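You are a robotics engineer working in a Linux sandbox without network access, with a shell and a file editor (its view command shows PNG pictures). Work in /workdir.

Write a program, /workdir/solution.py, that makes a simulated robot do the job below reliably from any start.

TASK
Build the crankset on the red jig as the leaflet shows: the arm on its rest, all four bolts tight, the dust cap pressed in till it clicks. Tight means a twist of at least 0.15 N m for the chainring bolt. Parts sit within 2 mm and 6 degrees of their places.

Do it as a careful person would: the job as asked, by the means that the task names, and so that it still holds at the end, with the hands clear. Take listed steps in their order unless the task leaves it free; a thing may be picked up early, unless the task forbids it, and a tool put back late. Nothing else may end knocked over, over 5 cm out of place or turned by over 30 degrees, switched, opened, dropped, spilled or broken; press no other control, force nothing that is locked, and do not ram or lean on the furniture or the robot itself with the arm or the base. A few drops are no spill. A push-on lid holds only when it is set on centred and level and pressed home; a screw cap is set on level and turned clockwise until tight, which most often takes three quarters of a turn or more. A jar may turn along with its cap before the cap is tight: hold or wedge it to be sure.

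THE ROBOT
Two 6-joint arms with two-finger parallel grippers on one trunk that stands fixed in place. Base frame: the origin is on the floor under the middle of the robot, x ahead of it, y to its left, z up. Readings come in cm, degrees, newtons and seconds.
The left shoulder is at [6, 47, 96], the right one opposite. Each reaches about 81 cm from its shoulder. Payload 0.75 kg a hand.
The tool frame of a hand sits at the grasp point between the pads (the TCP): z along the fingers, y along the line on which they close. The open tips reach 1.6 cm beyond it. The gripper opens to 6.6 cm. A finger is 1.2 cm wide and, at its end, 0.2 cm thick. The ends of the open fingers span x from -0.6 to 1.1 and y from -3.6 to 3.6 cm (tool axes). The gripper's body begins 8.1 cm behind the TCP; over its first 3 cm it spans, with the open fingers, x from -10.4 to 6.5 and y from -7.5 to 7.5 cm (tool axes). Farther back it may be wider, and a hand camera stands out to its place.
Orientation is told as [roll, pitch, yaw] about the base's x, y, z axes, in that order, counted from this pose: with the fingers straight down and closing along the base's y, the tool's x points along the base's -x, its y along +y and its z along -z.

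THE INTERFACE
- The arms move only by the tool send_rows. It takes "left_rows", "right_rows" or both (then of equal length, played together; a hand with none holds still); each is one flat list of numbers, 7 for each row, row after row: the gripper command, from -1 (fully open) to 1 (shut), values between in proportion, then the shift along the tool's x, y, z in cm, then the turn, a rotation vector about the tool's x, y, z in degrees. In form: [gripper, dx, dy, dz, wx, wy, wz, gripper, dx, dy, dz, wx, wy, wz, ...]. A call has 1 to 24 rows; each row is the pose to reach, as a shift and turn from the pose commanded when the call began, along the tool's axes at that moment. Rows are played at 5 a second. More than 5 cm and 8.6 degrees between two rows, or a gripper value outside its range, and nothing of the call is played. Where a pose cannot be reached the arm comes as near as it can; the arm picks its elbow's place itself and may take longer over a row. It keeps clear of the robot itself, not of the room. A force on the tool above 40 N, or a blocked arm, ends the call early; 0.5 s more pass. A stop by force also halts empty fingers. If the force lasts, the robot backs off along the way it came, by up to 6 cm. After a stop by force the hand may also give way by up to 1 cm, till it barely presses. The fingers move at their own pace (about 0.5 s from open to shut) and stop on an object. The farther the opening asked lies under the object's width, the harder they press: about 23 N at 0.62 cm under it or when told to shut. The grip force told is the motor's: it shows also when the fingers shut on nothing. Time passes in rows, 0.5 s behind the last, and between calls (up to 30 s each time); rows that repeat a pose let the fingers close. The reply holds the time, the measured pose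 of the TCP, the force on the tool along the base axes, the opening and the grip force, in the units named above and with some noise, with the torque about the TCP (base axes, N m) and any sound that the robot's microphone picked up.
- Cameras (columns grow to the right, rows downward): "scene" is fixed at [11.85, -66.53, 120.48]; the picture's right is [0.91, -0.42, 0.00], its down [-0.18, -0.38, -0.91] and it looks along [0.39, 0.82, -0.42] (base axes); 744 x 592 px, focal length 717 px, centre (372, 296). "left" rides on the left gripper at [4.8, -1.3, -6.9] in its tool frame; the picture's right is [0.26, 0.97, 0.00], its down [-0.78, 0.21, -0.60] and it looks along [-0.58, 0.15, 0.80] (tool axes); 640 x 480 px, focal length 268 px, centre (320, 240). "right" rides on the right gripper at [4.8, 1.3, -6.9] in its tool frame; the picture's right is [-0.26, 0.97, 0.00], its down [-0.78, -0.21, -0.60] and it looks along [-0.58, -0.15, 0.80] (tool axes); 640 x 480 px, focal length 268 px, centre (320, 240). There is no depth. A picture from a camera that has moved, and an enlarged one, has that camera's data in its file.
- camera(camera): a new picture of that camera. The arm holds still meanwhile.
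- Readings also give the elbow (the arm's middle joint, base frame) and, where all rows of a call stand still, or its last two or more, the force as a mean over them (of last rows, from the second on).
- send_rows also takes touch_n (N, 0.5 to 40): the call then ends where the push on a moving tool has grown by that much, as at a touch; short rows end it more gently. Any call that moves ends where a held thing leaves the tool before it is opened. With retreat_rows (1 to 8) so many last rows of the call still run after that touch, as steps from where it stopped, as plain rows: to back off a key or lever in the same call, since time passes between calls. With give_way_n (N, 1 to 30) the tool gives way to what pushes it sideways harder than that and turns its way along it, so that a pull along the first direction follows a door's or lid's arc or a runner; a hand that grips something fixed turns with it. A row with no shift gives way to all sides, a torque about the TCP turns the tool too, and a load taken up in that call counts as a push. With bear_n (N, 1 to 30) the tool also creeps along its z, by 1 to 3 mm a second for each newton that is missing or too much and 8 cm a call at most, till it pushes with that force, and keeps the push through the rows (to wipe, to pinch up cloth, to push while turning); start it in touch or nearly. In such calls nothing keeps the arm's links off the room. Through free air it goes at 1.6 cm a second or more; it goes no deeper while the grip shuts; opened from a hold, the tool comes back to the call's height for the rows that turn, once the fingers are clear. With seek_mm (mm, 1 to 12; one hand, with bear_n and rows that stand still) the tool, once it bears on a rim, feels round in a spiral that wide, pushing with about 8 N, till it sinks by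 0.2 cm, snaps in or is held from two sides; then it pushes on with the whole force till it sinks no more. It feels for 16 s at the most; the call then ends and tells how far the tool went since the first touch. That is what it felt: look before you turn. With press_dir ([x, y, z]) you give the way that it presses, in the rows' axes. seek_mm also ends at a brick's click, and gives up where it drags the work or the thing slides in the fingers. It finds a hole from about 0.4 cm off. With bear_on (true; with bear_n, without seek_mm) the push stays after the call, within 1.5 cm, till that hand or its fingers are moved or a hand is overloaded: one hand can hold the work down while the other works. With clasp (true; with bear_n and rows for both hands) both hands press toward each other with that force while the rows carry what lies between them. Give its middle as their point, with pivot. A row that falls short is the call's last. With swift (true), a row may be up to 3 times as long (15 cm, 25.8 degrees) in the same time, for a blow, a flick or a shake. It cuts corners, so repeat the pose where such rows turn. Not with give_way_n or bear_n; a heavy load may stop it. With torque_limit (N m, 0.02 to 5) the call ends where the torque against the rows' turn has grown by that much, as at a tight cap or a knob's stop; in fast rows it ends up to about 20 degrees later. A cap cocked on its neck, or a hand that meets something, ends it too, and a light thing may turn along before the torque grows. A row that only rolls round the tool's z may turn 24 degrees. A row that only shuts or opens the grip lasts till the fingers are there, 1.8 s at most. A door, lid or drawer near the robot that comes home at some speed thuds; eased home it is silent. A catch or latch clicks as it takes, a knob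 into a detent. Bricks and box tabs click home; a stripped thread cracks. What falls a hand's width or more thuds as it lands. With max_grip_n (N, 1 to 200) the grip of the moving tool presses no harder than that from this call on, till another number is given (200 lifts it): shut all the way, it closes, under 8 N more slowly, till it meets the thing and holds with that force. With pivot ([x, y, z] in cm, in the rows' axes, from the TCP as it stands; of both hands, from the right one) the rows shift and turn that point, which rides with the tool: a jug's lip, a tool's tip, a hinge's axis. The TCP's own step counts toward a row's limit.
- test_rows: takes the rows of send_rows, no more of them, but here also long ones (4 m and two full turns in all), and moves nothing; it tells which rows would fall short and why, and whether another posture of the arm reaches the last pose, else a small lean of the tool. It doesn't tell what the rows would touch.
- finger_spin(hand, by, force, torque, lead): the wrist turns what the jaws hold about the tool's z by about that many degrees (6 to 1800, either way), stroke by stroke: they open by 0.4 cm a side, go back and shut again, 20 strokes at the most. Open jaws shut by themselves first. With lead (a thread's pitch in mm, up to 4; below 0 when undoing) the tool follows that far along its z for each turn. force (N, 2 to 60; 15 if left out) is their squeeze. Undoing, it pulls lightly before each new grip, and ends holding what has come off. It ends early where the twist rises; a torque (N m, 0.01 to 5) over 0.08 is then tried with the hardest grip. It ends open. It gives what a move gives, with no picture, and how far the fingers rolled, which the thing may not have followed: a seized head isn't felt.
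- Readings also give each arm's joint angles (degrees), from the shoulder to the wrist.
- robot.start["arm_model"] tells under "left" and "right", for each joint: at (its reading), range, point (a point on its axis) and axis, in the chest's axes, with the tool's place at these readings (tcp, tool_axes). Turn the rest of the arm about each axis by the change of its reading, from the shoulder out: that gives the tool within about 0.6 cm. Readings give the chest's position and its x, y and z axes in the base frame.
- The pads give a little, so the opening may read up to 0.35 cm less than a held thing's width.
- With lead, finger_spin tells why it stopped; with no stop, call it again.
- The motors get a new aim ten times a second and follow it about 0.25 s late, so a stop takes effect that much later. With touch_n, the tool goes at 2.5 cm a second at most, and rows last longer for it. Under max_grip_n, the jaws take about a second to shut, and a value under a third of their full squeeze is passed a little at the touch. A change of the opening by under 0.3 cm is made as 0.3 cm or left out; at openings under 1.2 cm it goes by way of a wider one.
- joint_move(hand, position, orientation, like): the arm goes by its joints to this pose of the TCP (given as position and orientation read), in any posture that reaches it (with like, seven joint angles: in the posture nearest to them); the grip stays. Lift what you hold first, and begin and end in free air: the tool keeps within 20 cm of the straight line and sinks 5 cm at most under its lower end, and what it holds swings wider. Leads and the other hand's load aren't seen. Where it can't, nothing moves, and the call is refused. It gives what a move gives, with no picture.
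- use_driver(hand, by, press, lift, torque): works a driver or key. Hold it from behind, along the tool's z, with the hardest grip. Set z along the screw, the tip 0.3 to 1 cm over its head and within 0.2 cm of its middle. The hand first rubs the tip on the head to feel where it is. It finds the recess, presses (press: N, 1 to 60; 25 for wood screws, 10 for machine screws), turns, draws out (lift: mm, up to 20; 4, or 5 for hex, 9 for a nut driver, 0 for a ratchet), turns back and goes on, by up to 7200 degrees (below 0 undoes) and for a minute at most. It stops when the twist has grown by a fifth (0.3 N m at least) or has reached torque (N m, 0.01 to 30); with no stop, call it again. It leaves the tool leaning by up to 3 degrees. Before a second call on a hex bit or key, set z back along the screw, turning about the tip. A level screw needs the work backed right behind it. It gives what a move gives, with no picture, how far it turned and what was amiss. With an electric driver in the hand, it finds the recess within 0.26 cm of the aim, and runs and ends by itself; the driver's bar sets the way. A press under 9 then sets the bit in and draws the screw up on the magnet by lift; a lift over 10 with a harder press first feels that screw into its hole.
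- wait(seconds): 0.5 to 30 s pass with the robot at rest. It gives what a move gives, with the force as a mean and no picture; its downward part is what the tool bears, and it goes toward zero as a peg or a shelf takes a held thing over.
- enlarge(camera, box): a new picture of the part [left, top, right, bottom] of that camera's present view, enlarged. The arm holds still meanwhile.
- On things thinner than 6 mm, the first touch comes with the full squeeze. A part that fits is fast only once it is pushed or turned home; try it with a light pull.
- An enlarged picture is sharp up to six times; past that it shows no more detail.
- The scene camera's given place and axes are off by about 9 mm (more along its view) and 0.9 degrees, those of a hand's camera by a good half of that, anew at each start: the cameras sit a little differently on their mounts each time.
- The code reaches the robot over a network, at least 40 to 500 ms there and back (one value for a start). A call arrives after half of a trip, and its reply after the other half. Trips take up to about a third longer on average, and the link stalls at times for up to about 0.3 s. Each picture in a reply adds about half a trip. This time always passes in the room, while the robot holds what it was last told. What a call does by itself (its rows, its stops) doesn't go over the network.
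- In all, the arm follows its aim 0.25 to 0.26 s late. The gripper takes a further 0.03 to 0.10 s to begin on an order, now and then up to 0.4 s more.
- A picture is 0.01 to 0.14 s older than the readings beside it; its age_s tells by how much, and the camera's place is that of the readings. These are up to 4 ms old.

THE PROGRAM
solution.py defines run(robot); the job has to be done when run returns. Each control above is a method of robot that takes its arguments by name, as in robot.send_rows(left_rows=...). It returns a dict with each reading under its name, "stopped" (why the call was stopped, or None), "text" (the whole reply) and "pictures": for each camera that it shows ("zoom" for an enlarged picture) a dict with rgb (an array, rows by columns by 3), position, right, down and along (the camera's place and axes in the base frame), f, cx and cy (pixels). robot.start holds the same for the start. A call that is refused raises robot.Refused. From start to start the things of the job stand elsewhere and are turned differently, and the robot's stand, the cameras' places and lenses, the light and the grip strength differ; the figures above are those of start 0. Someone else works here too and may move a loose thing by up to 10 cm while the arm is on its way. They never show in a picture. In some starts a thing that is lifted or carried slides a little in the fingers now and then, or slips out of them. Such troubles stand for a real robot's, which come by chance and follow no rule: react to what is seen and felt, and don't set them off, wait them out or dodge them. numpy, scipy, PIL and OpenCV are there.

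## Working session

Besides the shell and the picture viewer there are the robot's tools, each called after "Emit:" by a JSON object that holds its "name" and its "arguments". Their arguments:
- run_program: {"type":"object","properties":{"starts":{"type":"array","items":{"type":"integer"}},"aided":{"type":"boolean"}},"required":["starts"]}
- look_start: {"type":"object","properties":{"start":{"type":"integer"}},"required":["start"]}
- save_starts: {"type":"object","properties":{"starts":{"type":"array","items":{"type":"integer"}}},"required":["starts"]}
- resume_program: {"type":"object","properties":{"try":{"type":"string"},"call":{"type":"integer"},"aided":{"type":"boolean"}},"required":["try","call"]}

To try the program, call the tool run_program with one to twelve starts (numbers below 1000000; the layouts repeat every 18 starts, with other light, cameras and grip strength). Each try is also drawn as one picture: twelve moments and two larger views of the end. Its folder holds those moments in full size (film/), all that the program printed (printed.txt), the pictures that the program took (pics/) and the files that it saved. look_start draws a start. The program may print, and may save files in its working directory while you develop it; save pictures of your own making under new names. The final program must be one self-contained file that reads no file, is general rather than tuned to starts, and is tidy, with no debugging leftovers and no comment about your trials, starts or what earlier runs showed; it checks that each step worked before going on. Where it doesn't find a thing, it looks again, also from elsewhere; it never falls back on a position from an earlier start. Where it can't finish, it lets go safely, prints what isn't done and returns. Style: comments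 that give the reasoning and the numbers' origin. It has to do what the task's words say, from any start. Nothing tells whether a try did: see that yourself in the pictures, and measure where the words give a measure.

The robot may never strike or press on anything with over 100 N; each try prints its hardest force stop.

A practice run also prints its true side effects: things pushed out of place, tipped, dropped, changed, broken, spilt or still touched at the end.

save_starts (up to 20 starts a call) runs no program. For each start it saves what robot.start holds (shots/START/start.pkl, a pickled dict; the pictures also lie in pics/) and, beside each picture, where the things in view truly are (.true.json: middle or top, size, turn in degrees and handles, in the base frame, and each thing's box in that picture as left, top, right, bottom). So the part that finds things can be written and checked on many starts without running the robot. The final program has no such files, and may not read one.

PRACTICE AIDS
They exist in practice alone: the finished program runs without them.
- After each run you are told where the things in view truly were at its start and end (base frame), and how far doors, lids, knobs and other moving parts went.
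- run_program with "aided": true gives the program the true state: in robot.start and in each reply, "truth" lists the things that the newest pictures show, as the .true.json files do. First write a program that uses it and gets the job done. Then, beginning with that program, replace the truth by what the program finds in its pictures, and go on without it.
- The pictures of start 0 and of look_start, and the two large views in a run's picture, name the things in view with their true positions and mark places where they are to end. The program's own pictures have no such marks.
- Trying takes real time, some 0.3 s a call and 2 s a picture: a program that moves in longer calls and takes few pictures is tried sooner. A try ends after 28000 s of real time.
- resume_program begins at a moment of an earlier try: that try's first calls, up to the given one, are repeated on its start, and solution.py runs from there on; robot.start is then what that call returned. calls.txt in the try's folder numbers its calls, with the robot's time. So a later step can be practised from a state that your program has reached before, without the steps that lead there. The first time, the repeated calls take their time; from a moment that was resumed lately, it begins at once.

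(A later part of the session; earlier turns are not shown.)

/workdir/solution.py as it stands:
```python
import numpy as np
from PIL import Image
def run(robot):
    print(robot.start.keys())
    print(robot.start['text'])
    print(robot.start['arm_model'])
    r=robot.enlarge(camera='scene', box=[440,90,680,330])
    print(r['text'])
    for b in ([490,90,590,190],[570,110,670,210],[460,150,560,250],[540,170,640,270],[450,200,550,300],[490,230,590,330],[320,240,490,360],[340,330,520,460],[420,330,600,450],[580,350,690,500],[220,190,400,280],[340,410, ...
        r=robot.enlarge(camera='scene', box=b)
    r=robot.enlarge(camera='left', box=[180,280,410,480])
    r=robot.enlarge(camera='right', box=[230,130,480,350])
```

View /tmp/m0.png

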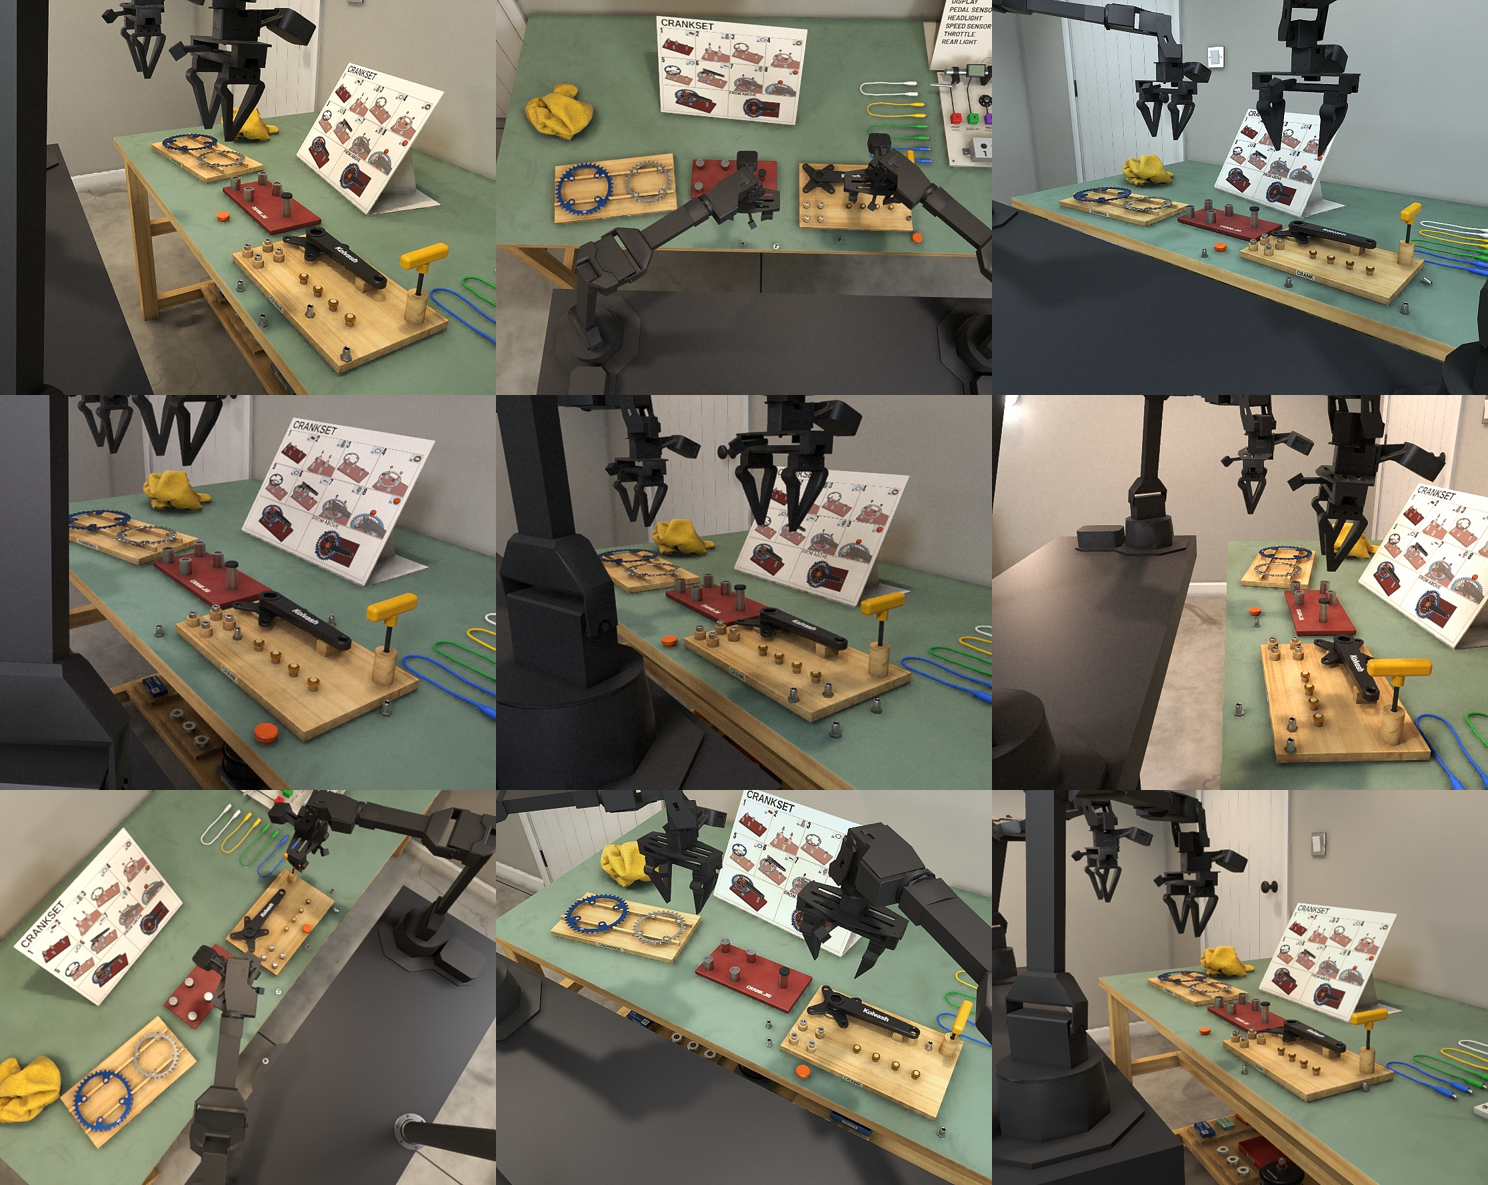

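View /tmp/m1.png

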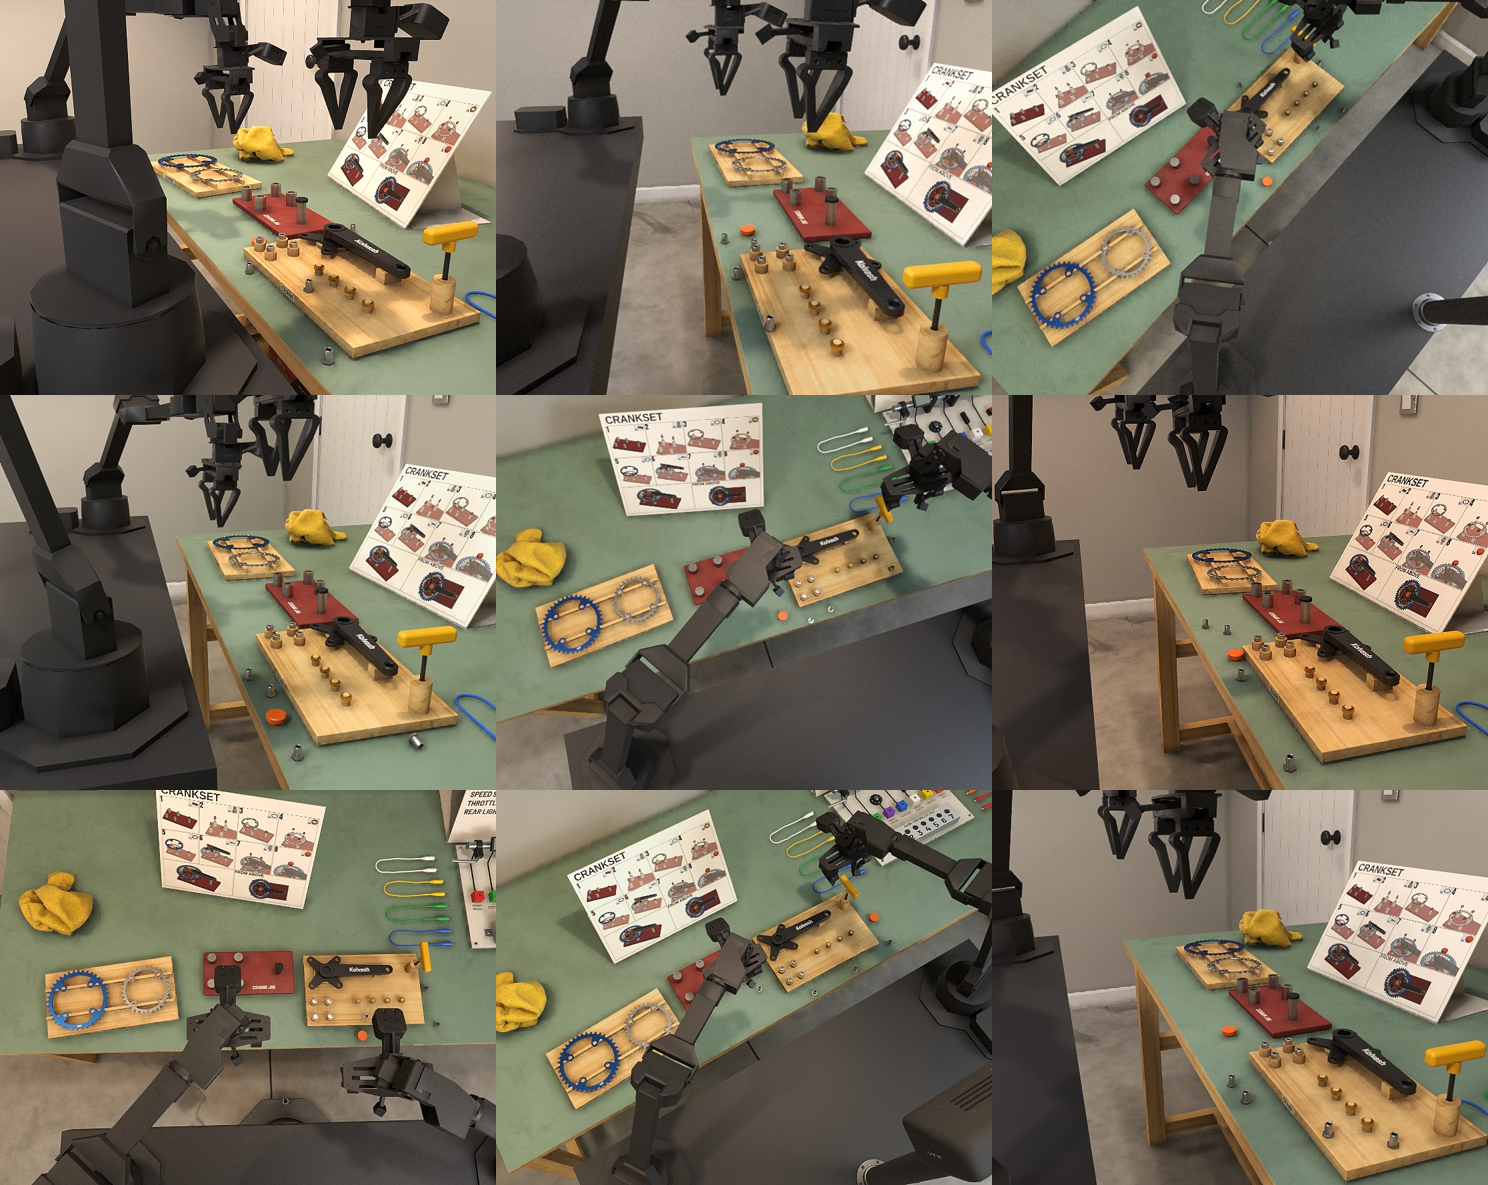

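View /tmp/leaf.png

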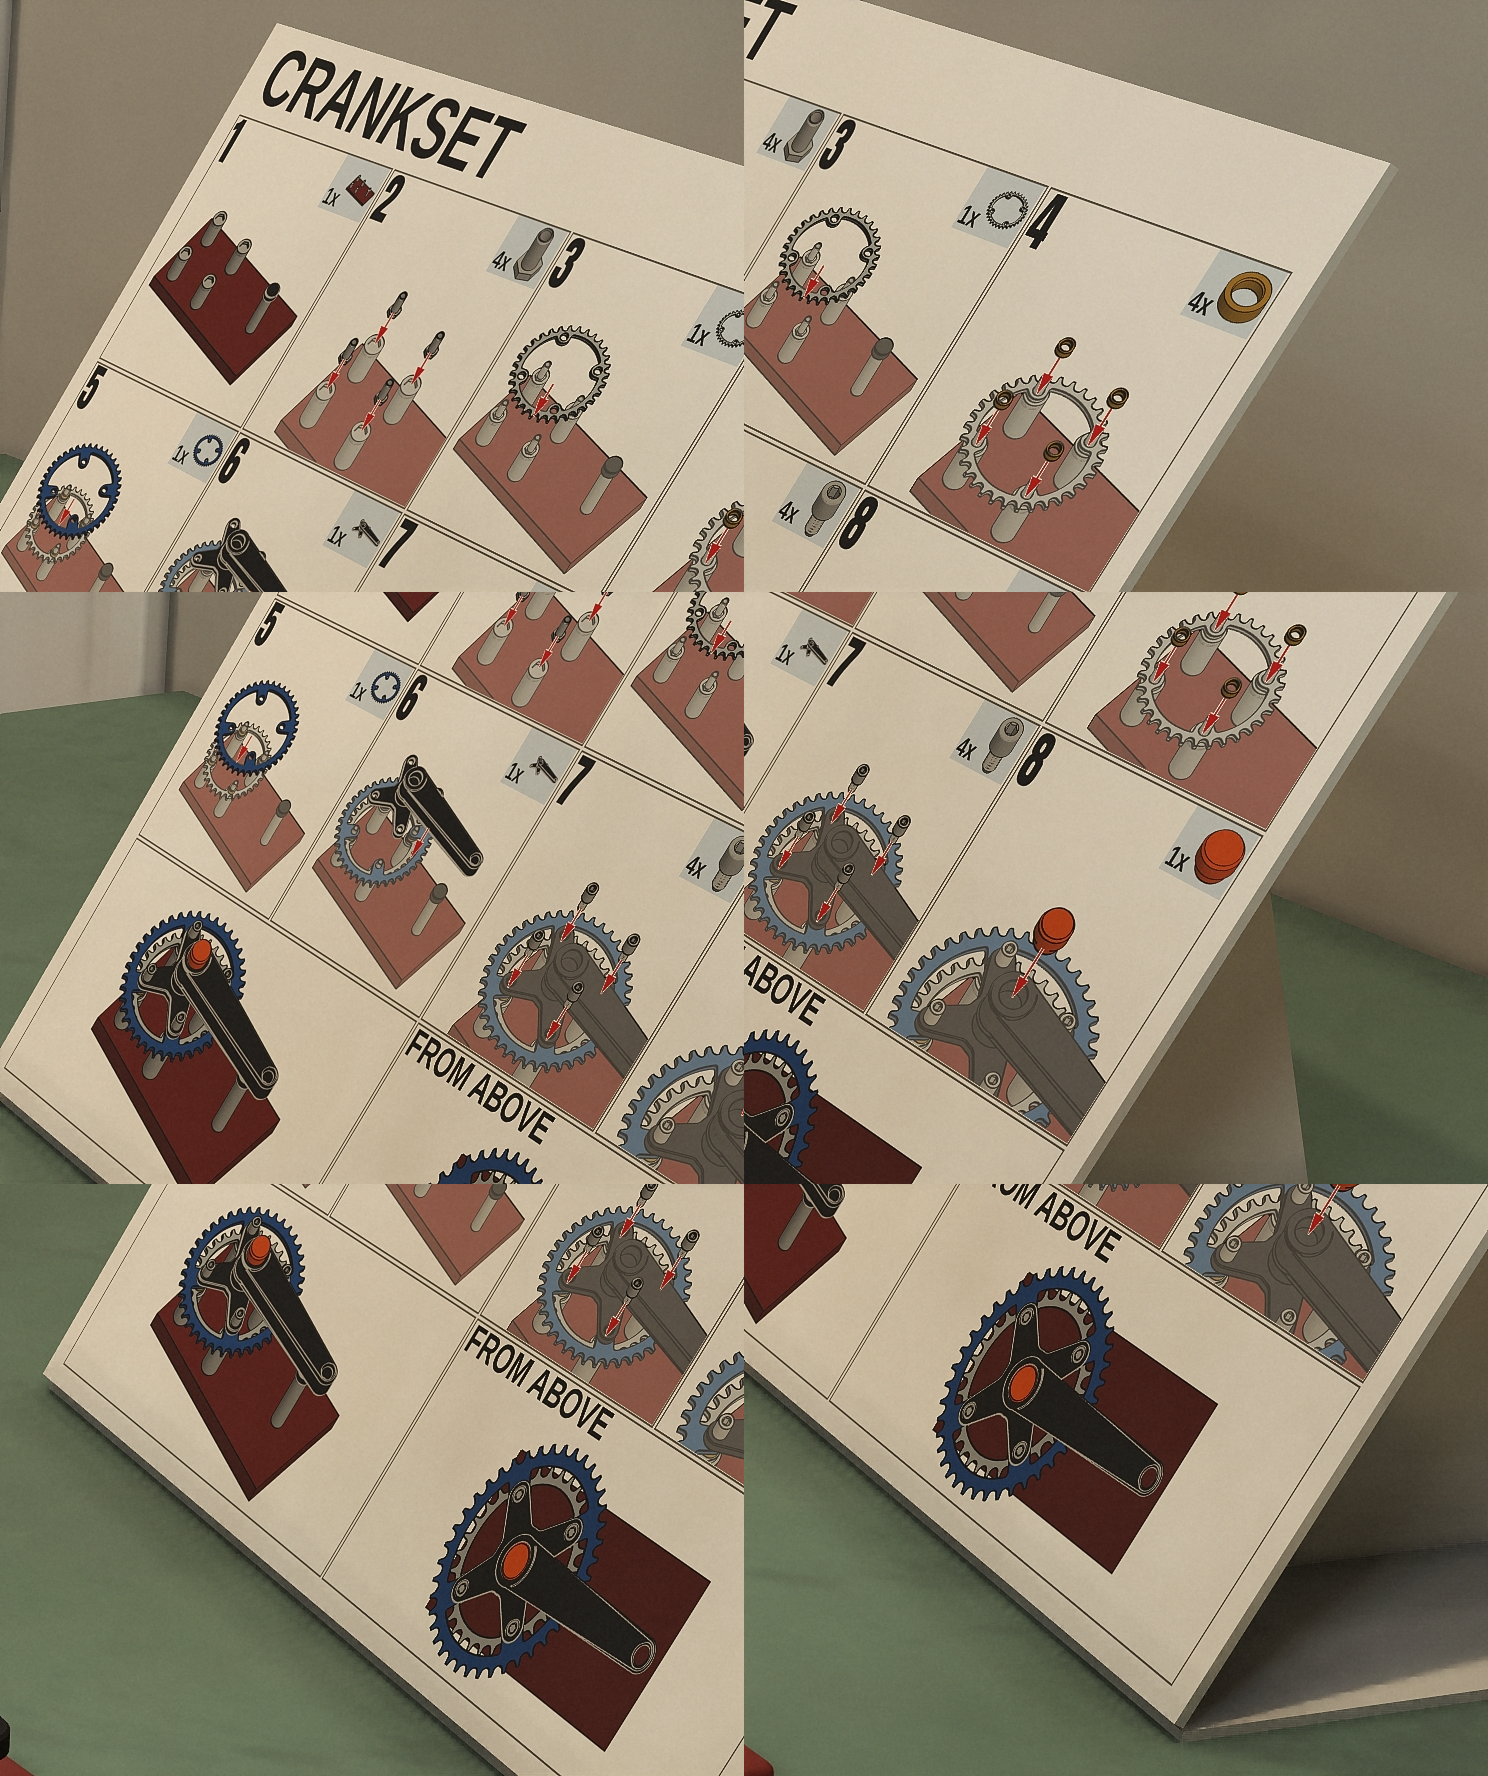

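```bash
cd /workdir; python3 -c "
import json,pickle
for s in range(18):
    T={}
    for c in ('scene','right','left'):
        for t in json.load(open(f'shots/{s}/pics/000_{c}.true.json'))['things']:
            T[(t['name'],tuple(t['centre']))]=t
    st=pickle.load(open(f'shots/{s}/start.pkl','rb'))
    print('== ',s,'chest',st['chest position'],st['chest axes'][0],'L',st['left_position'],'R',st['right_position'], 'cam',st['pictures']['scene']['position'],round(st['pictures']['scene']['f']),round(st['pictures']['left']['f']),round(st['pictures']['right']['f']))
    o=''
    for (n,c),t in T.items():
        if n in('sleeve nut','dust cap'): o+=f\"{n[:3]} {c} y{t['yaw']:.0f} t{t['tilt']}; \"
    print(o)
    print('; '.join(f\"{n[:5]} {c} y{t['yaw']:.0f}\" for (n,c),t in T.items() if n in('crank','small chainring','large chainring')), set(n for n,c in T)-{'crank','small chainring','large chainring','sleeve nut','dust cap','chainring bolt','chainring spacer'})
"
```

```text
==  0 chest [-0.01, -0.01, 96.01] [1.0, 0.0004, 0.0] L [31.29, 16.44, 108.13] R [32.74, -13.09, 105.21] cam [ 11.85 -66.53 120.48] 717 268 268
sle (44.2, -19.3, 76.5) y-52 t0; sle (37.9, -16.3, 74.8) y-145 t0; sle (38.6, -6.7, 74.8) y-4 t0; sle (43.6, -29.1, 76.5) y33 t0; dus (46.2, 18.7, 74.6) y4 t0; 
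small (57.9, 48.0, 77.0) y-82; large (55.3, 66.2, 77.0) y-82; crank (56.0, -9.6, 77.8) y-88 set()
==  1 chest [0.01, -0.0, 95.99] [1.0, 0.0, 0.0] L [33.42, 11.24, 98.48] R [37.34, -18.51, 100.44] cam [-10.78  10.06 216.52] 794 268 268
sle (32.9, 2.6, 74.8) y-2 t0; sle (33.3, 12.0, 74.8) y-25 t0; sle (35.0, -15.1, 74.8) y180 t0; sle (41.5, -35.0, 76.5) y33 t0; dus (36.2, -37.1, 74.6) y18 t0; 
small (50.9, 40.0, 77.0) y-82; large (48.3, 58.2, 77.0) y-82; crank (52.9, -16.4, 77.8) y-91 set()
==  2 chest [0.02, 0.01, 95.99] [1.0, 0.0, 0.0] L [36.9, 19.52, 100.54] R [31.81, -15.3, 101.84] cam [-22.66 -43.64 110.07] 637 268 268
sle (55.0, -29.5, 74.6) y-21 t99; sle (42.1, -29.3, 74.8) y-89 t0; sle (39.4, 11.9, 74.8) y-114 t0; sle (38.6, -9.4, 74.8) y44 t0; dus (44.1, 11.3, 74.6) y-58 t0; 
small (52.4, 44.4, 77.0) y-85; large (50.8, 62.7, 77.0) y-85; crank (57.5, -7.3, 77.8) y-92 set()
==  3 chest [0.01, -0.01, 95.98] [1.0, 0.0, 0.0] L [36.63, 20.02, 101.38] R [33.08, -12.27, 105.24] cam [  4.4  -69.39 115.86] 813 268 268
sle (60.5, -12.0, 74.8) y-71 t0; sle (35.0, 0.1, 74.8) y-168 t0; sle (49.9, -33.7, 74.8) y-74 t0; sle (43.2, -9.9, 76.5) y-43 t0; dus (34.4, -29.4, 74.6) y-137 t0; 
small (51.0, 39.3, 77.0) y-73; large (45.7, 56.9, 77.0) y-73; crank (52.1, -12.8, 77.8) y-90 set()
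==  4 chest [-0.01, -0.02, 96.0] [1.0, 0.0, 0.0] L [35.13, 1.71, 95.35] R [36.55, -35.28, 99.75] cam [ -4.67 -86.63 111.53] 813 268 268
sle (46.1, -45.0, 74.8) y173 t0; sle (41.6, -40.4, 76.5) y-133 t0; sle (37.0, -38.8, 76.5) y94 t0; sle (37.5, -46.2, 74.8) y-148 t0; dus (34.5, -8.5, 74.6) y-121 t0; 
small (50.6, 31.4, 77.0) y-94; large (51.9, 49.7, 77.0) y-94; crank (50.9, -22.5, 77.8) y-89 set()
==  5 chest [0.0, 0.0, 96.0] [1.0, 0.0, 0.0] L [32.3, 14.23, 100.49] R [41.58, -22.78, 100.05] cam [ 28.83 -82.6  115.57] 711 268 268
sle (29.5, -19.9, 74.8) y8 t0; sle (36.8, -26.2, 76.5) y-25 t0; sle (33.9, 13.0, 74.8) y-64 t0; sle (36.0, -30.7, 76.5) y-105 t0; dus (33.8, 19.7, 74.6) y80 t0; 
small (41.3, 45.3, 77.0) y-103; large (45.4, 63.2, 77.0) y-103; crank (48.6, -11.5, 77.8) y-89 set()
==  6 chest [-0.0, 0.0, 96.0] [1.0, 0.0, 0.0] L [35.17, 0.73, 95.29] R [42.39, -39.45, 99.14] cam [ 16.52  20.13 191.62] 596 268 268
sle (30.3, -29.5, 74.8) y-56 t0; sle (29.1, -12.0, 74.8) y3 t0; sle (30.4, -45.4, 74.6) y4 t99; sle (35.2, -50.5, 74.8) y-139 t0; dus (33.9, -33.6, 76.3) y-98 t0; 
small (45.7, 25.2, 77.0) y-101; large (49.2, 43.3, 77.0) y-101; crank (47.1, -27.8, 77.8) y-90 set()
==  7 chest [-0.01, 0.01, 95.99] [1.0, 0.0, 0.0] L [32.14, 14.55, 105.28] R [31.29, -16.39, 105.81] cam [-23.23 -31.24 157.2 ] 730 268 268
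sle (36.8, -0.5, 74.8) y-82 t0; sle (47.2, -31.7, 76.5) y-130 t0; sle (30.9, -39.3, 74.8) y-85 t0; sle (32.6, -2.9, 74.8) y142 t0; dus (29.7, -12.2, 74.6) y45 t0; 
small (49.2, 38.6, 77.0) y-78; large (45.4, 56.6, 77.0) y-78; crank (47.1, -17.8, 77.8) y-90 set()
==  8 chest [-0.02, 0.02, 95.99] [1.0, 0.0004, 0.0] L [28.13, 6.49, 107.8] R [35.88, -21.36, 102.99] cam [  -1.51 -112.39  115.22] 813 268 268
sle (44.7, -25.7, 74.8) y95 t0; sle (59.6, -43.6, 74.8) y-26 t0; sle (69.6, -23.7, 74.8) y44 t0; dus (48.1, 0.1, 74.6) y60 t0; 
small (64.2, 31.3, 77.0) y-87; large (63.2, 49.6, 77.0) y-87; crank (62.1, -22.7, 77.8) y-90 {'crank board'}
==  9 chest [-0.0, 0.01, 96.0] [1.0, 0.0, 0.0] L [35.07, 2.5, 95.32] R [38.51, -32.3, 100.01] cam [  1.8  -83.3  109.49] 750 268 268
sle (30.9, -16.7, 74.8) y-10 t0; sle (56.5, -8.4, 74.8) y-8 t0; sle (34.8, -28.5, 76.5) y69 t0; sle (29.7, -41.6, 74.8) y43 t0; dus (37.0, -7.3, 74.6) y-45 t0; 
small (43.7, 32.6, 77.0) y-84; large (41.8, 50.9, 77.0) y-84; crank (47.1, -22.8, 77.8) y-90 set()
==  10 chest [-0.01, 0.0, 95.99] [1.0, 0.0, 0.0] L [35.02, 3.24, 99.32] R [41.01, -32.59, 100.45] cam [ 25.71 -87.72 111.53] 742 268 268
sle (38.1, -13.2, 74.8) y-62 t0; sle (33.8, -22.6, 74.8) y139 t0; sle (35.6, -38.2, 76.5) y-78 t0; sle (33.5, -9.9, 74.8) y-22 t0; dus (38.0, -7.1, 74.6) y103 t0; 
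small (46.5, 26.9, 77.0) y-88; large (45.8, 45.3, 77.0) y-88; crank (49.8, -30.0, 77.8) y-89 set()
==  11 chest [-0.0, -0.0, 96.01] [1.0, 0.0004, 0.0] L [34.4, 7.6, 99.14] R [39.31, -25.72, 100.13] cam [ 11.34  30.36 187.33] 652 268 268
sle (28.3, -31.6, 74.8) y-171 t0; sle (30.0, -22.4, 74.8) y-34 t0; sle (55.6, -17.7, 74.8) y-116 t0; sle (43.0, -39.0, 74.8) y99 t0; dus (30.1, -0.8, 74.6) y109 t0; 
small (44.3, 38.5, 77.0) y-102; large (48.1, 56.5, 77.0) y-102; crank (47.1, -17.7, 77.8) y-90 set()
==  12 chest [-0.0, 0.0, 95.97] [1.0, 0.0, 0.0] L [28.46, -3.59, 95.3] R [30.74, -35.16, 107.76] cam [  12.48 -100.43  115.2 ] 780 268 268
sle (30.2, -34.1, 74.8) y118 t0; sle (28.2, -28.4, 74.8) y-151 t0; sle (44.8, -50.2, 74.6) y-175 t99; sle (29.5, -48.9, 74.8) y77 t0; dus (29.1, -40.9, 74.6) y117 t0; 
small (42.9, 27.6, 77.0) y-92; large (43.5, 46.0, 77.0) y-92; crank (47.1, -27.8, 77.8) y-90 set()
==  13 chest [0.0, -0.01, 96.0] [1.0, 0.0, 0.0] L [34.56, 6.59, 100.72] R [41.68, -30.21, 104.12] cam [  7.06  17.86 186.02] 608 268 268
sle (27.9, -7.3, 74.8) y-99 t0; sle (29.3, -13.7, 74.8) y100 t0; sle (43.7, -38.8, 74.8) y18 t0; sle (35.0, -34.0, 76.5) y16 t0; dus (31.4, -0.1, 74.6) y8 t0; 
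small (47.7, 37.6, 77.0) y-85; large (46.2, 55.9, 77.0) y-85; crank (47.2, -17.0, 77.8) y-88 set()
==  14 chest [-0.0, -0.0, 96.0] [1.0, 0.0004, 0.0] L [27.33, 9.49, 106.87] R [32.93, -12.62, 105.46] cam [ 16.88 -80.9  111.4 ] 782 268 268
sle (39.9, -9.7, 74.8) y142 t0; sle (39.8, 13.2, 74.8) y-137 t0; sle (43.0, 9.0, 74.8) y80 t0; sle (38.7, -32.4, 74.8) y-11 t0; dus (41.3, -2.3, 74.6) y165 t0; 
small (53.6, 39.7, 77.0) y-96; large (55.4, 58.0, 77.0) y-96; crank (57.3, -13.2, 77.8) y-91 set()
==  15 chest [-0.01, 0.0, 96.01] [1.0, 0.0004, 0.0] L [36.74, 19.89, 104.45] R [27.77, -7.69, 108.12] cam [ 26.22  17.78 189.8 ] 638 268 268
sle (45.8, 14.5, 74.8) y-20 t0; sle (52.5, -34.3, 74.8) y-179 t0; sle (42.3, -36.1, 74.8) y-161 t0; sle (44.6, -16.4, 76.5) y124 t0; dus (39.7, -15.3, 74.6) y128 t0; 
small (53.3, 43.0, 77.0) y-83; large (50.9, 61.3, 77.0) y-83; crank (57.1, -12.7, 77.8) y-90 set()
==  16 chest [0.0, -0.01, 96.01] [1.0, 0.0, 0.0] L [34.57, 6.69, 98.18] R [45.22, -32.83, 100.24] cam [-12.42  29.68 217.91] 813 268 268
sle (37.6, -3.8, 74.8) y110 t0; sle (28.7, -31.1, 74.8) y99 t0; sle (28.6, -16.8, 74.8) y119 t0; sle (30.7, -44.9, 74.8) y-17 t0; dus (39.9, -45.9, 74.6) y87 t0; 
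small (43.1, 28.6, 77.0) y-87; large (42.0, 47.0, 77.0) y-87; crank (46.8, -22.3, 77.8) y-91 set()
==  17 chest [-0.02, -0.01, 95.99] [1.0, 0.0, 0.0] L [27.95, 7.31, 108.33] R [32.0, -14.9, 105.82] cam [ 16.62 -78.39 115.08] 796 268 268
sle (39.6, -10.6, 74.8) y146 t0; sle (40.0, -15.8, 74.8) y-100 t0; sle (45.9, -29.2, 76.5) y-159 t0; sle (52.2, -33.9, 76.5) y28 t0; dus (45.2, 7.1, 74.6) y-167 t0; 
small (57.5, 39.4, 77.0) y-91; large (57.9, 57.8, 77.0) y-91; crank (59.3, -16.3, 77.8) y-90 set()
```

```bash
cd /workdir; grep -o '{"name": "crank board"[^}]*}' shots/8/pics/*.true.json; cat shots/8/pics/000_scene.true.json | head -c 600; echo; python3 -c "
import json,pickle,cv2,numpy as np
out=[]
for s in range(18):
    st=pickle.load(open(f'shots/{s}/start.pkl','rb'))
    p=st['pictures']['scene']
    xs=np.arange(90,20,-0.2); ys=np.arange(80,-60,-0.2)
    X,Y=np.meshgrid(xs,ys,indexing='ij')
    P=np.stack([X,Y,np.full_like(X,75.2)],-1)-np.array(p['position'])
    d=P@np.array(p['along']); u=p['cx']+p['f']*(P@np.array(p['right']))/d; v=p['cy']+p['f']*(P@np.array(p['down']))/d
    im=cv2.remap(np.ascontiguousarray(p['rgb'][...,::-1]),u.astype('f4'),v.astype('f4'),cv2.INTER_LINEAR)
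    for sy in (47,-47):
        cv2.circle(im,(int((80-sy)*5),int((90-6)*5)),int(60.3*5),(255,255,0),1)
    for x in range(30,90,10): cv2.line(im,(0,(90-x)*5),(8,(90-x)*5),(255,255,255),1)
    cv2.line(im,(400,0),(400,350),(255,255,255),1)
    cv2.putText(im,str(s),(10,30),0,1,(255,255,255),2)
    out.append(im)
for k in range(2):
    o=out[k*9:k*9+9]+[np.zeros_like(out[0])]
    cv2.imwrite(f'/tmp/m{k}.png',np.vstack([np.hstack(o[i:i+2]) for i in range(0,10,2)]))
"
```

```text
shots/8/pics/000_left.true.json:{"name": "crank board", "centre": [57.5, -26.5, 77.1], "size": [32.0, 20.0, 6.2], "yaw": -90.0, "tilt": 0, "foot_top_z": [74.0, 80.2], "box": [0, 146, 202, 273]}
shots/8/pics/000_right.true.json:{"name": "crank board", "centre": [57.5, -26.5, 77.1], "size": [32.0, 20.0, 6.2], "yaw": -90.0, "tilt": 0, "foot_top_z": [74.0, 80.2], "box": [206, 174, 425, 311]}
shots/8/pics/000_scene.true.json:{"name": "crank board", "centre": [57.5, -26.5, 77.1], "size": [32.0, 20.0, 6.2], "yaw": -90.0, "tilt": 0, "foot_top_z": [74.0, 80.2], "box": [346, 362, 603, 468]}
{"time_s": 0.0, "things": [{"name": "small chainring", "centre": [64.2, 31.3, 77.0], "size": [13.4, 13.4, 0.3], "yaw": -87.0, "tilt": 0, "foot_top_z": [76.9, 77.2], "box": [293, 287, 361, 305]}, {"name": "large chainring", "centre": [63.2, 49.6, 77.0], "size": [16.6, 16.6, 0.3], "yaw": -87.0, "tilt": 0, "foot_top_z": [76.9, 77.2], "box": [248, 271, 325, 289]}, {"name": "crank", "centre": [62.1, -22.7, 77.8], "size": [23.0, 9.4, 2.7], "yaw": -90.0, "tilt": 0, "foot_top_z": [76.5, 79.2], "box": [409, 344, 532, 394]}, {"name": "chainring spacer", "centre": [53.9, -24.5, 76.9], "size": [1.6, 1.5, 
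```

View /tmp/m0.png

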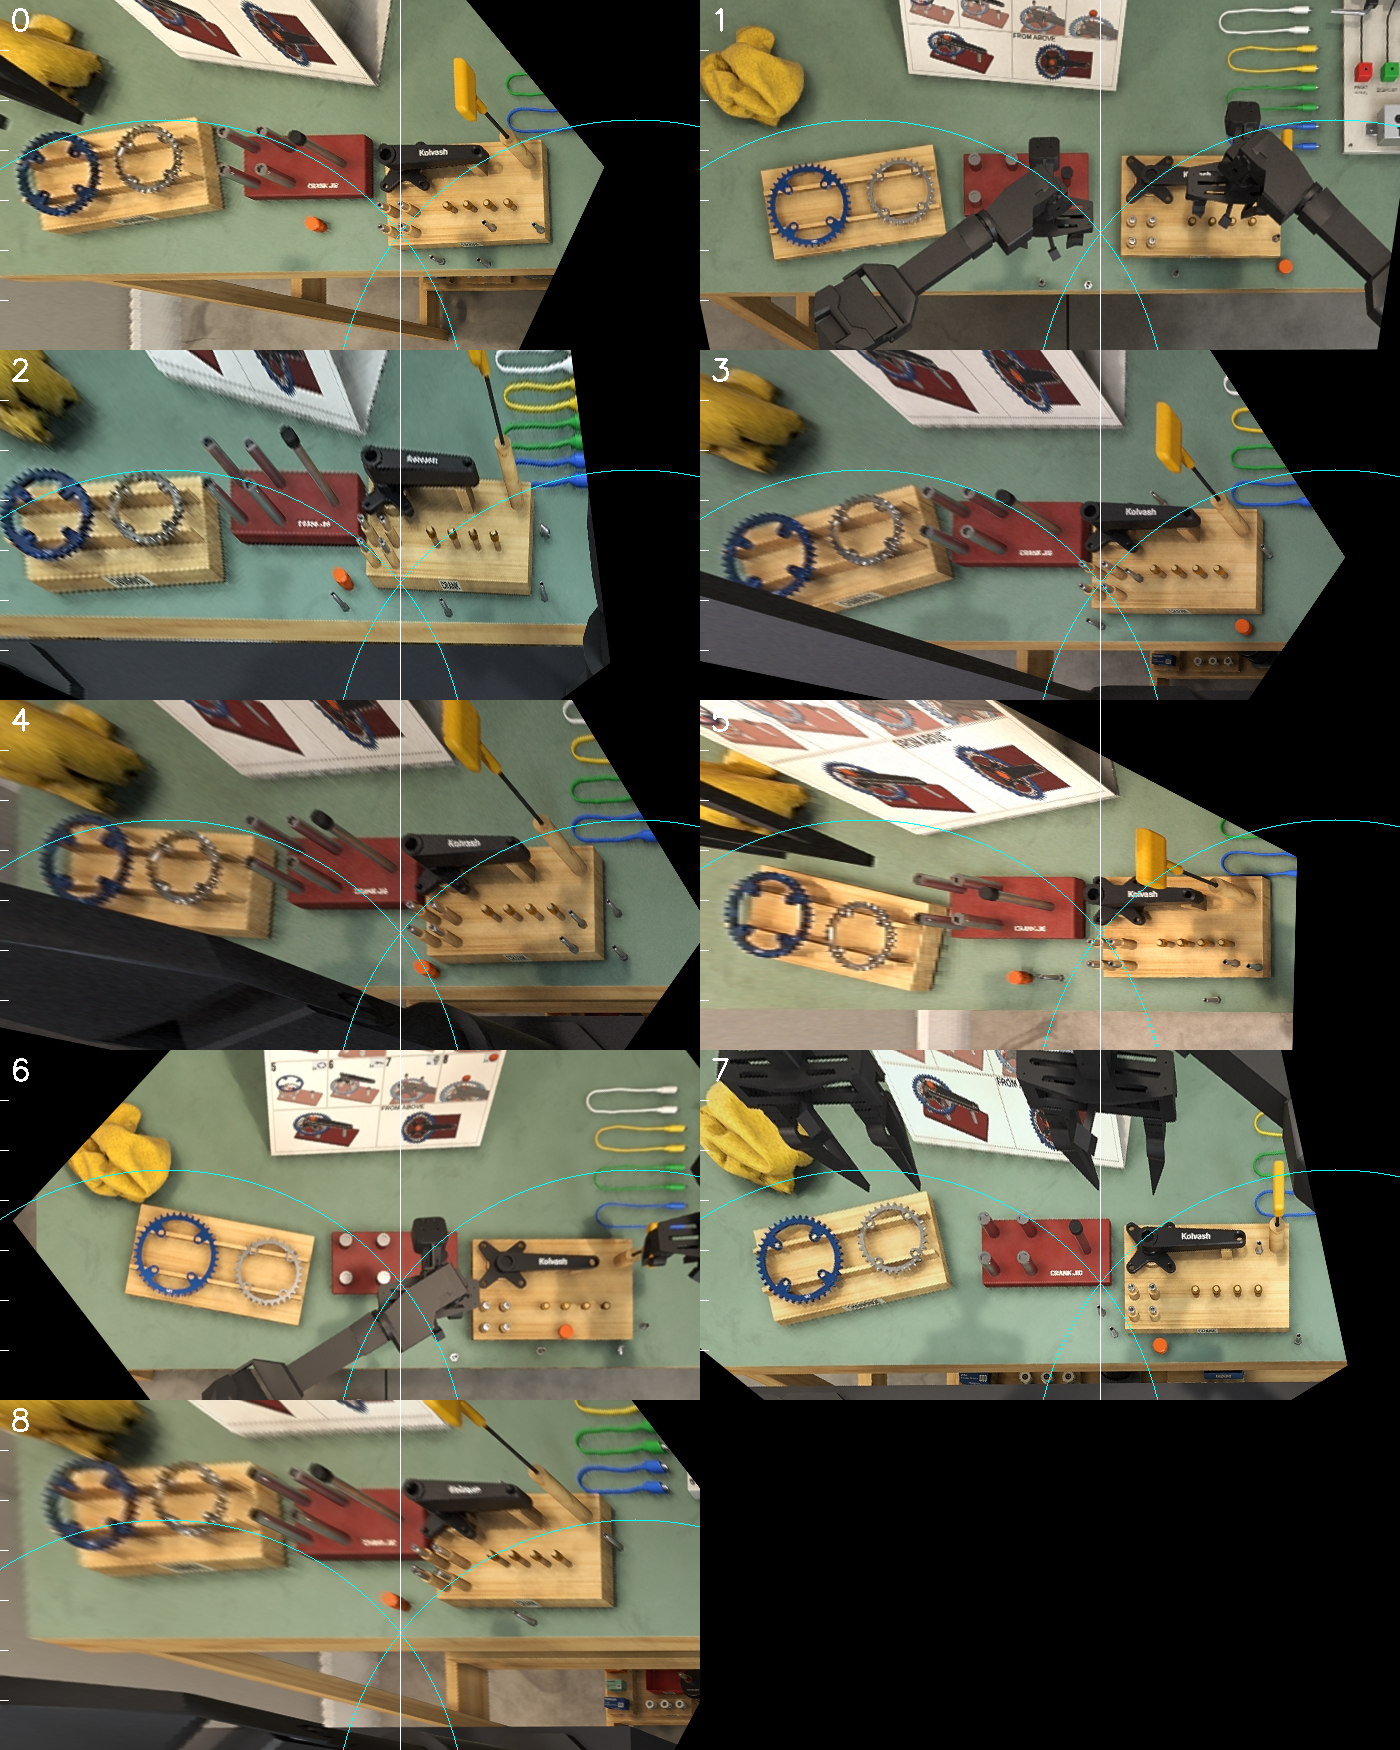

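View /tmp/m1.png

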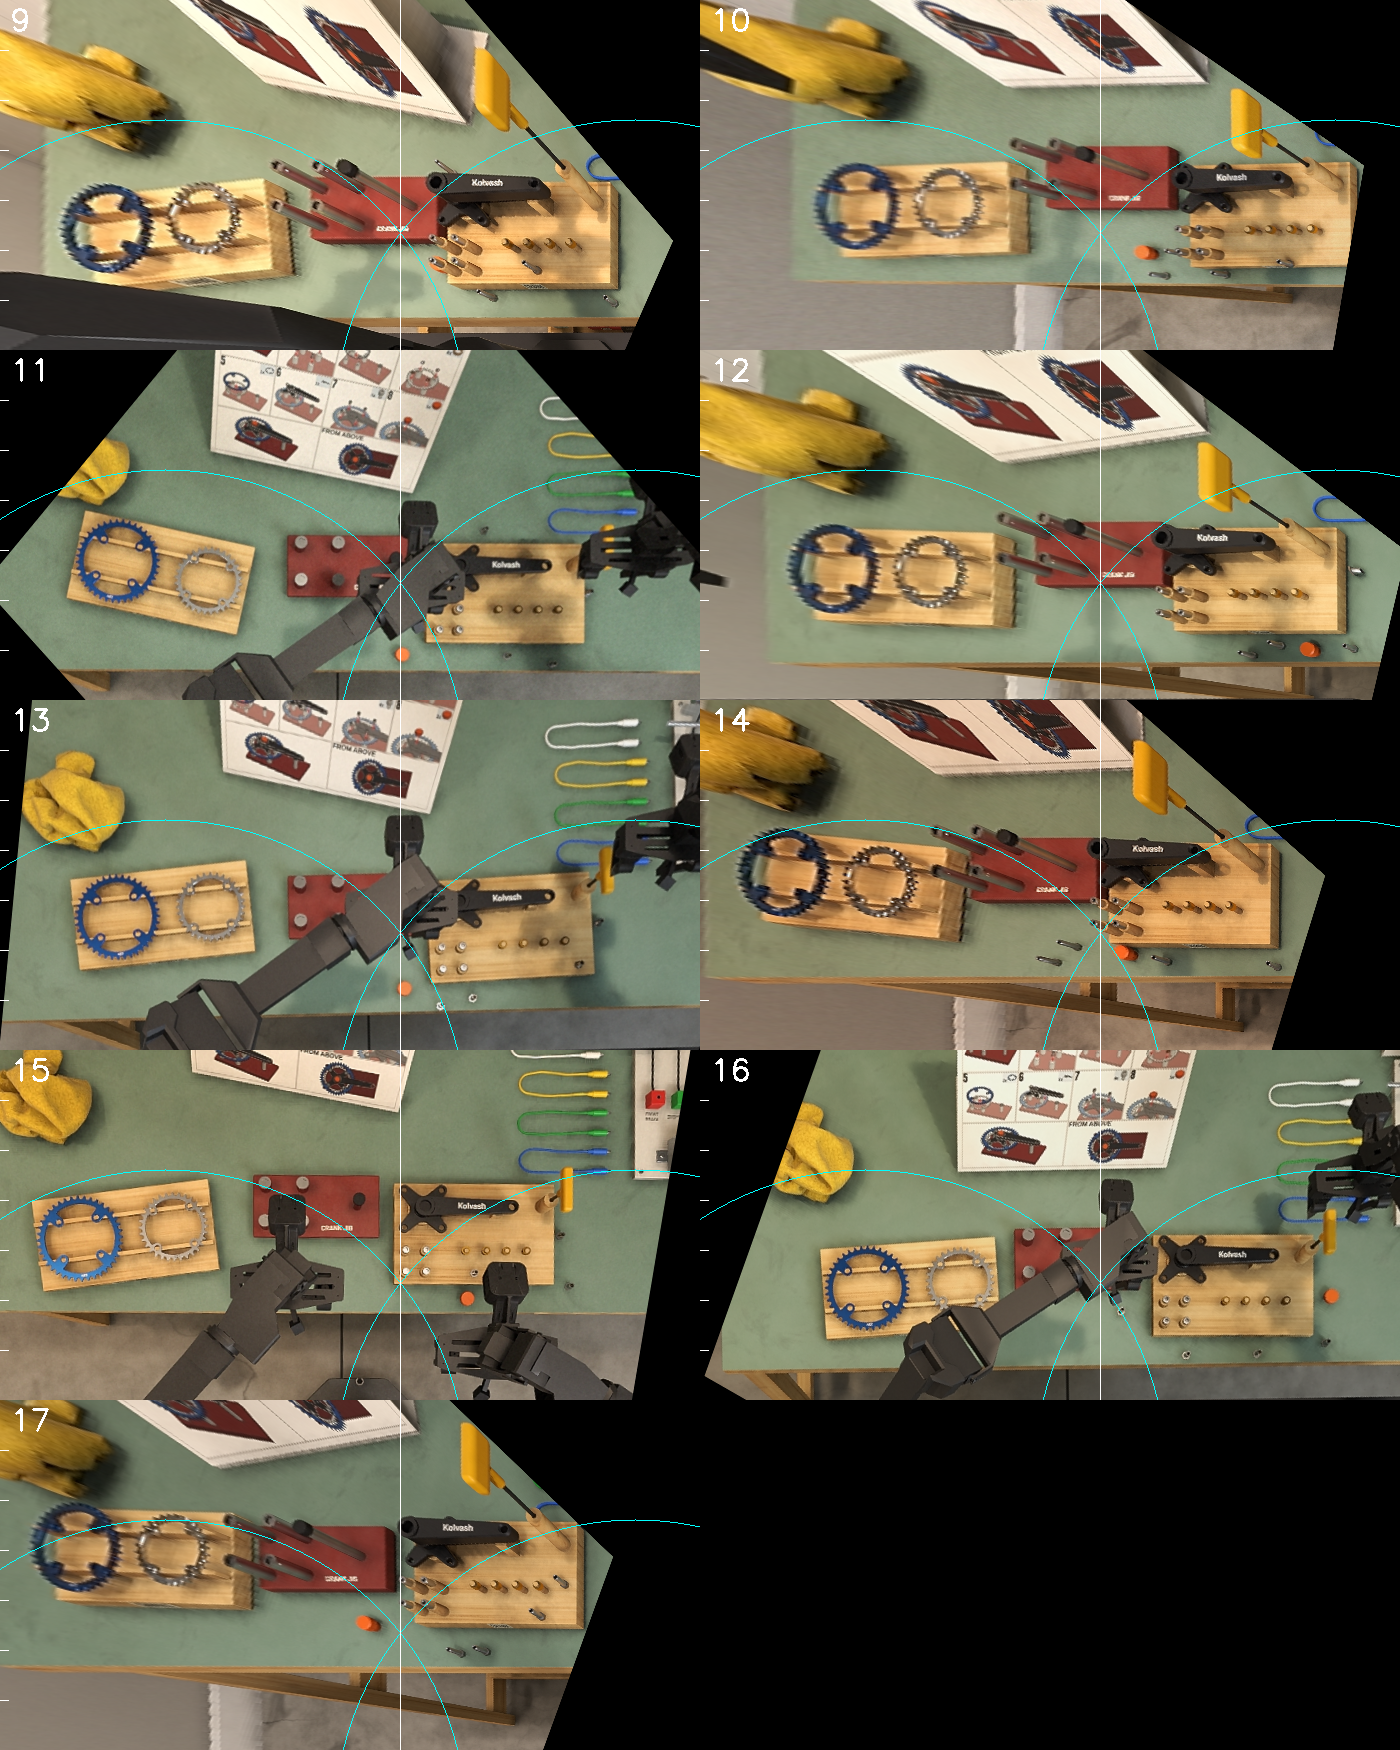

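```bash
mkdir -p /workdir/dev; cd /workdir
cat > dev/base.py <<'EOF'
import numpy as np, pickle, time
from scipy.spatial.transform import Rotation as Rot
R0=np.diag([-1.,1,-1])
def rpy2R(o): return Rot.from_euler('xyz',o,degrees=True).as_matrix()@R0
def Rz(a): return Rot.from_euler('z',a,degrees=True).as_matrix()
def Ry(a): return Rot.from_euler('y',a,degrees=True).as_matrix()
def Rx(a): return Rot.from_euler('x',a,degrees=True).as_matrix()
def tool(yaw,lean=0): return Rz(yaw)@Ry(-lean)@R0
class Log:
    def __init__(s,robot):
        s.r=robot; s.log=[('start',{}, {k:v for k,v in robot.start.items()})]; s.start=robot.start; s.Refused=robot.Refused; s.last=robot.start
    def __getattr__(s,n):
        f=getattr(s.r,n)
        def g(**k):
            t=time.time(); r=f(**k); r['wall']=time.time()-t
            s.log.append((n,k,r))
            if 'left_position' in r: s.last=r
            return r
        return g
    def save(s): pickle.dump(s.log,open('log.pkl','wb'))
class Arm:
    def __init__(s,robot,side):
        s.r=robot; s.side=side; s.p,s.R=s.read(); s.g=-1
    def read(s):
        return np.array(s.r.last[s.side+'_position']),rpy2R(s.r.last[s.side+'_orientation'])
    def go(s,p,R=None,g=None,step=3.,ang=7.,hold=1,**kw):
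        if R is None: R=s.R
        if g is not None: s.g=g
        p=np.array(p,float)
        while True:
            d=s.R.T@(p-s.p); w=Rot.from_matrix(s.R.T@R).as_rotvec(degrees=True)
            n=max(1,int(np.ceil(max(np.linalg.norm(d)/step,np.linalg.norm(w)/ang))))
            m=min(n,24-hold); rows=[]
            for i in list(range(1,m+1))+[m]*hold: rows+=[s.g,*(d*i/n),*(w*i/n)]
            r=s.r.send_rows(**{s.side+'_rows':[float(x) for x in rows]},**kw)
            s.p=s.p+s.R@d*m/n; s.R=s.R@Rot.from_rotvec(w*m/n,degrees=True).as_matrix()
            if m==n or r['stopped']: return r
    def err(s):
        p,R=s.read(); return np.round(p-s.p,2),np.round(Rot.from_matrix(R@s.R.T).as_rotvec(degrees=True),1)
EOF
cat > dev/e1.py <<'EOF'
def run(robot):
    robot=Log(robot)
    try:
        L=Arm(robot,'left')
        r=L.go([50,24,92],tool(-30))
        print(r['text'],r.keys(),r['pictures'].keys(),r['wall']); print(L.err())
        r=robot.wait(seconds=1); print(r['text'],r['wall']); print(L.err())
        r=robot.wait(seconds=3); print(L.err())
        r=robot.camera(camera='left'); print(r['text'],r['wall'],r.keys())
        for ax in range(3):
            for d in [0.1]*8+[-0.1]*16+[0.1]*8:
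                p=L.p.copy(); p[ax]+=d
                r=L.go(p,hold=0)
                print(ax,L.p.round(2),r['left_position'],r['left_orientation'],r['left_joint angles'],r['left_contact_force'],round(r['wall'],2),r['time'])
        print(robot.test_rows(left_rows=[-1,-30,0,0,0,0,0])['text'])
    finally: robot.save()
EOF
cat dev/base.py dev/e1.py > solution.py
```

```text
(no output)
```

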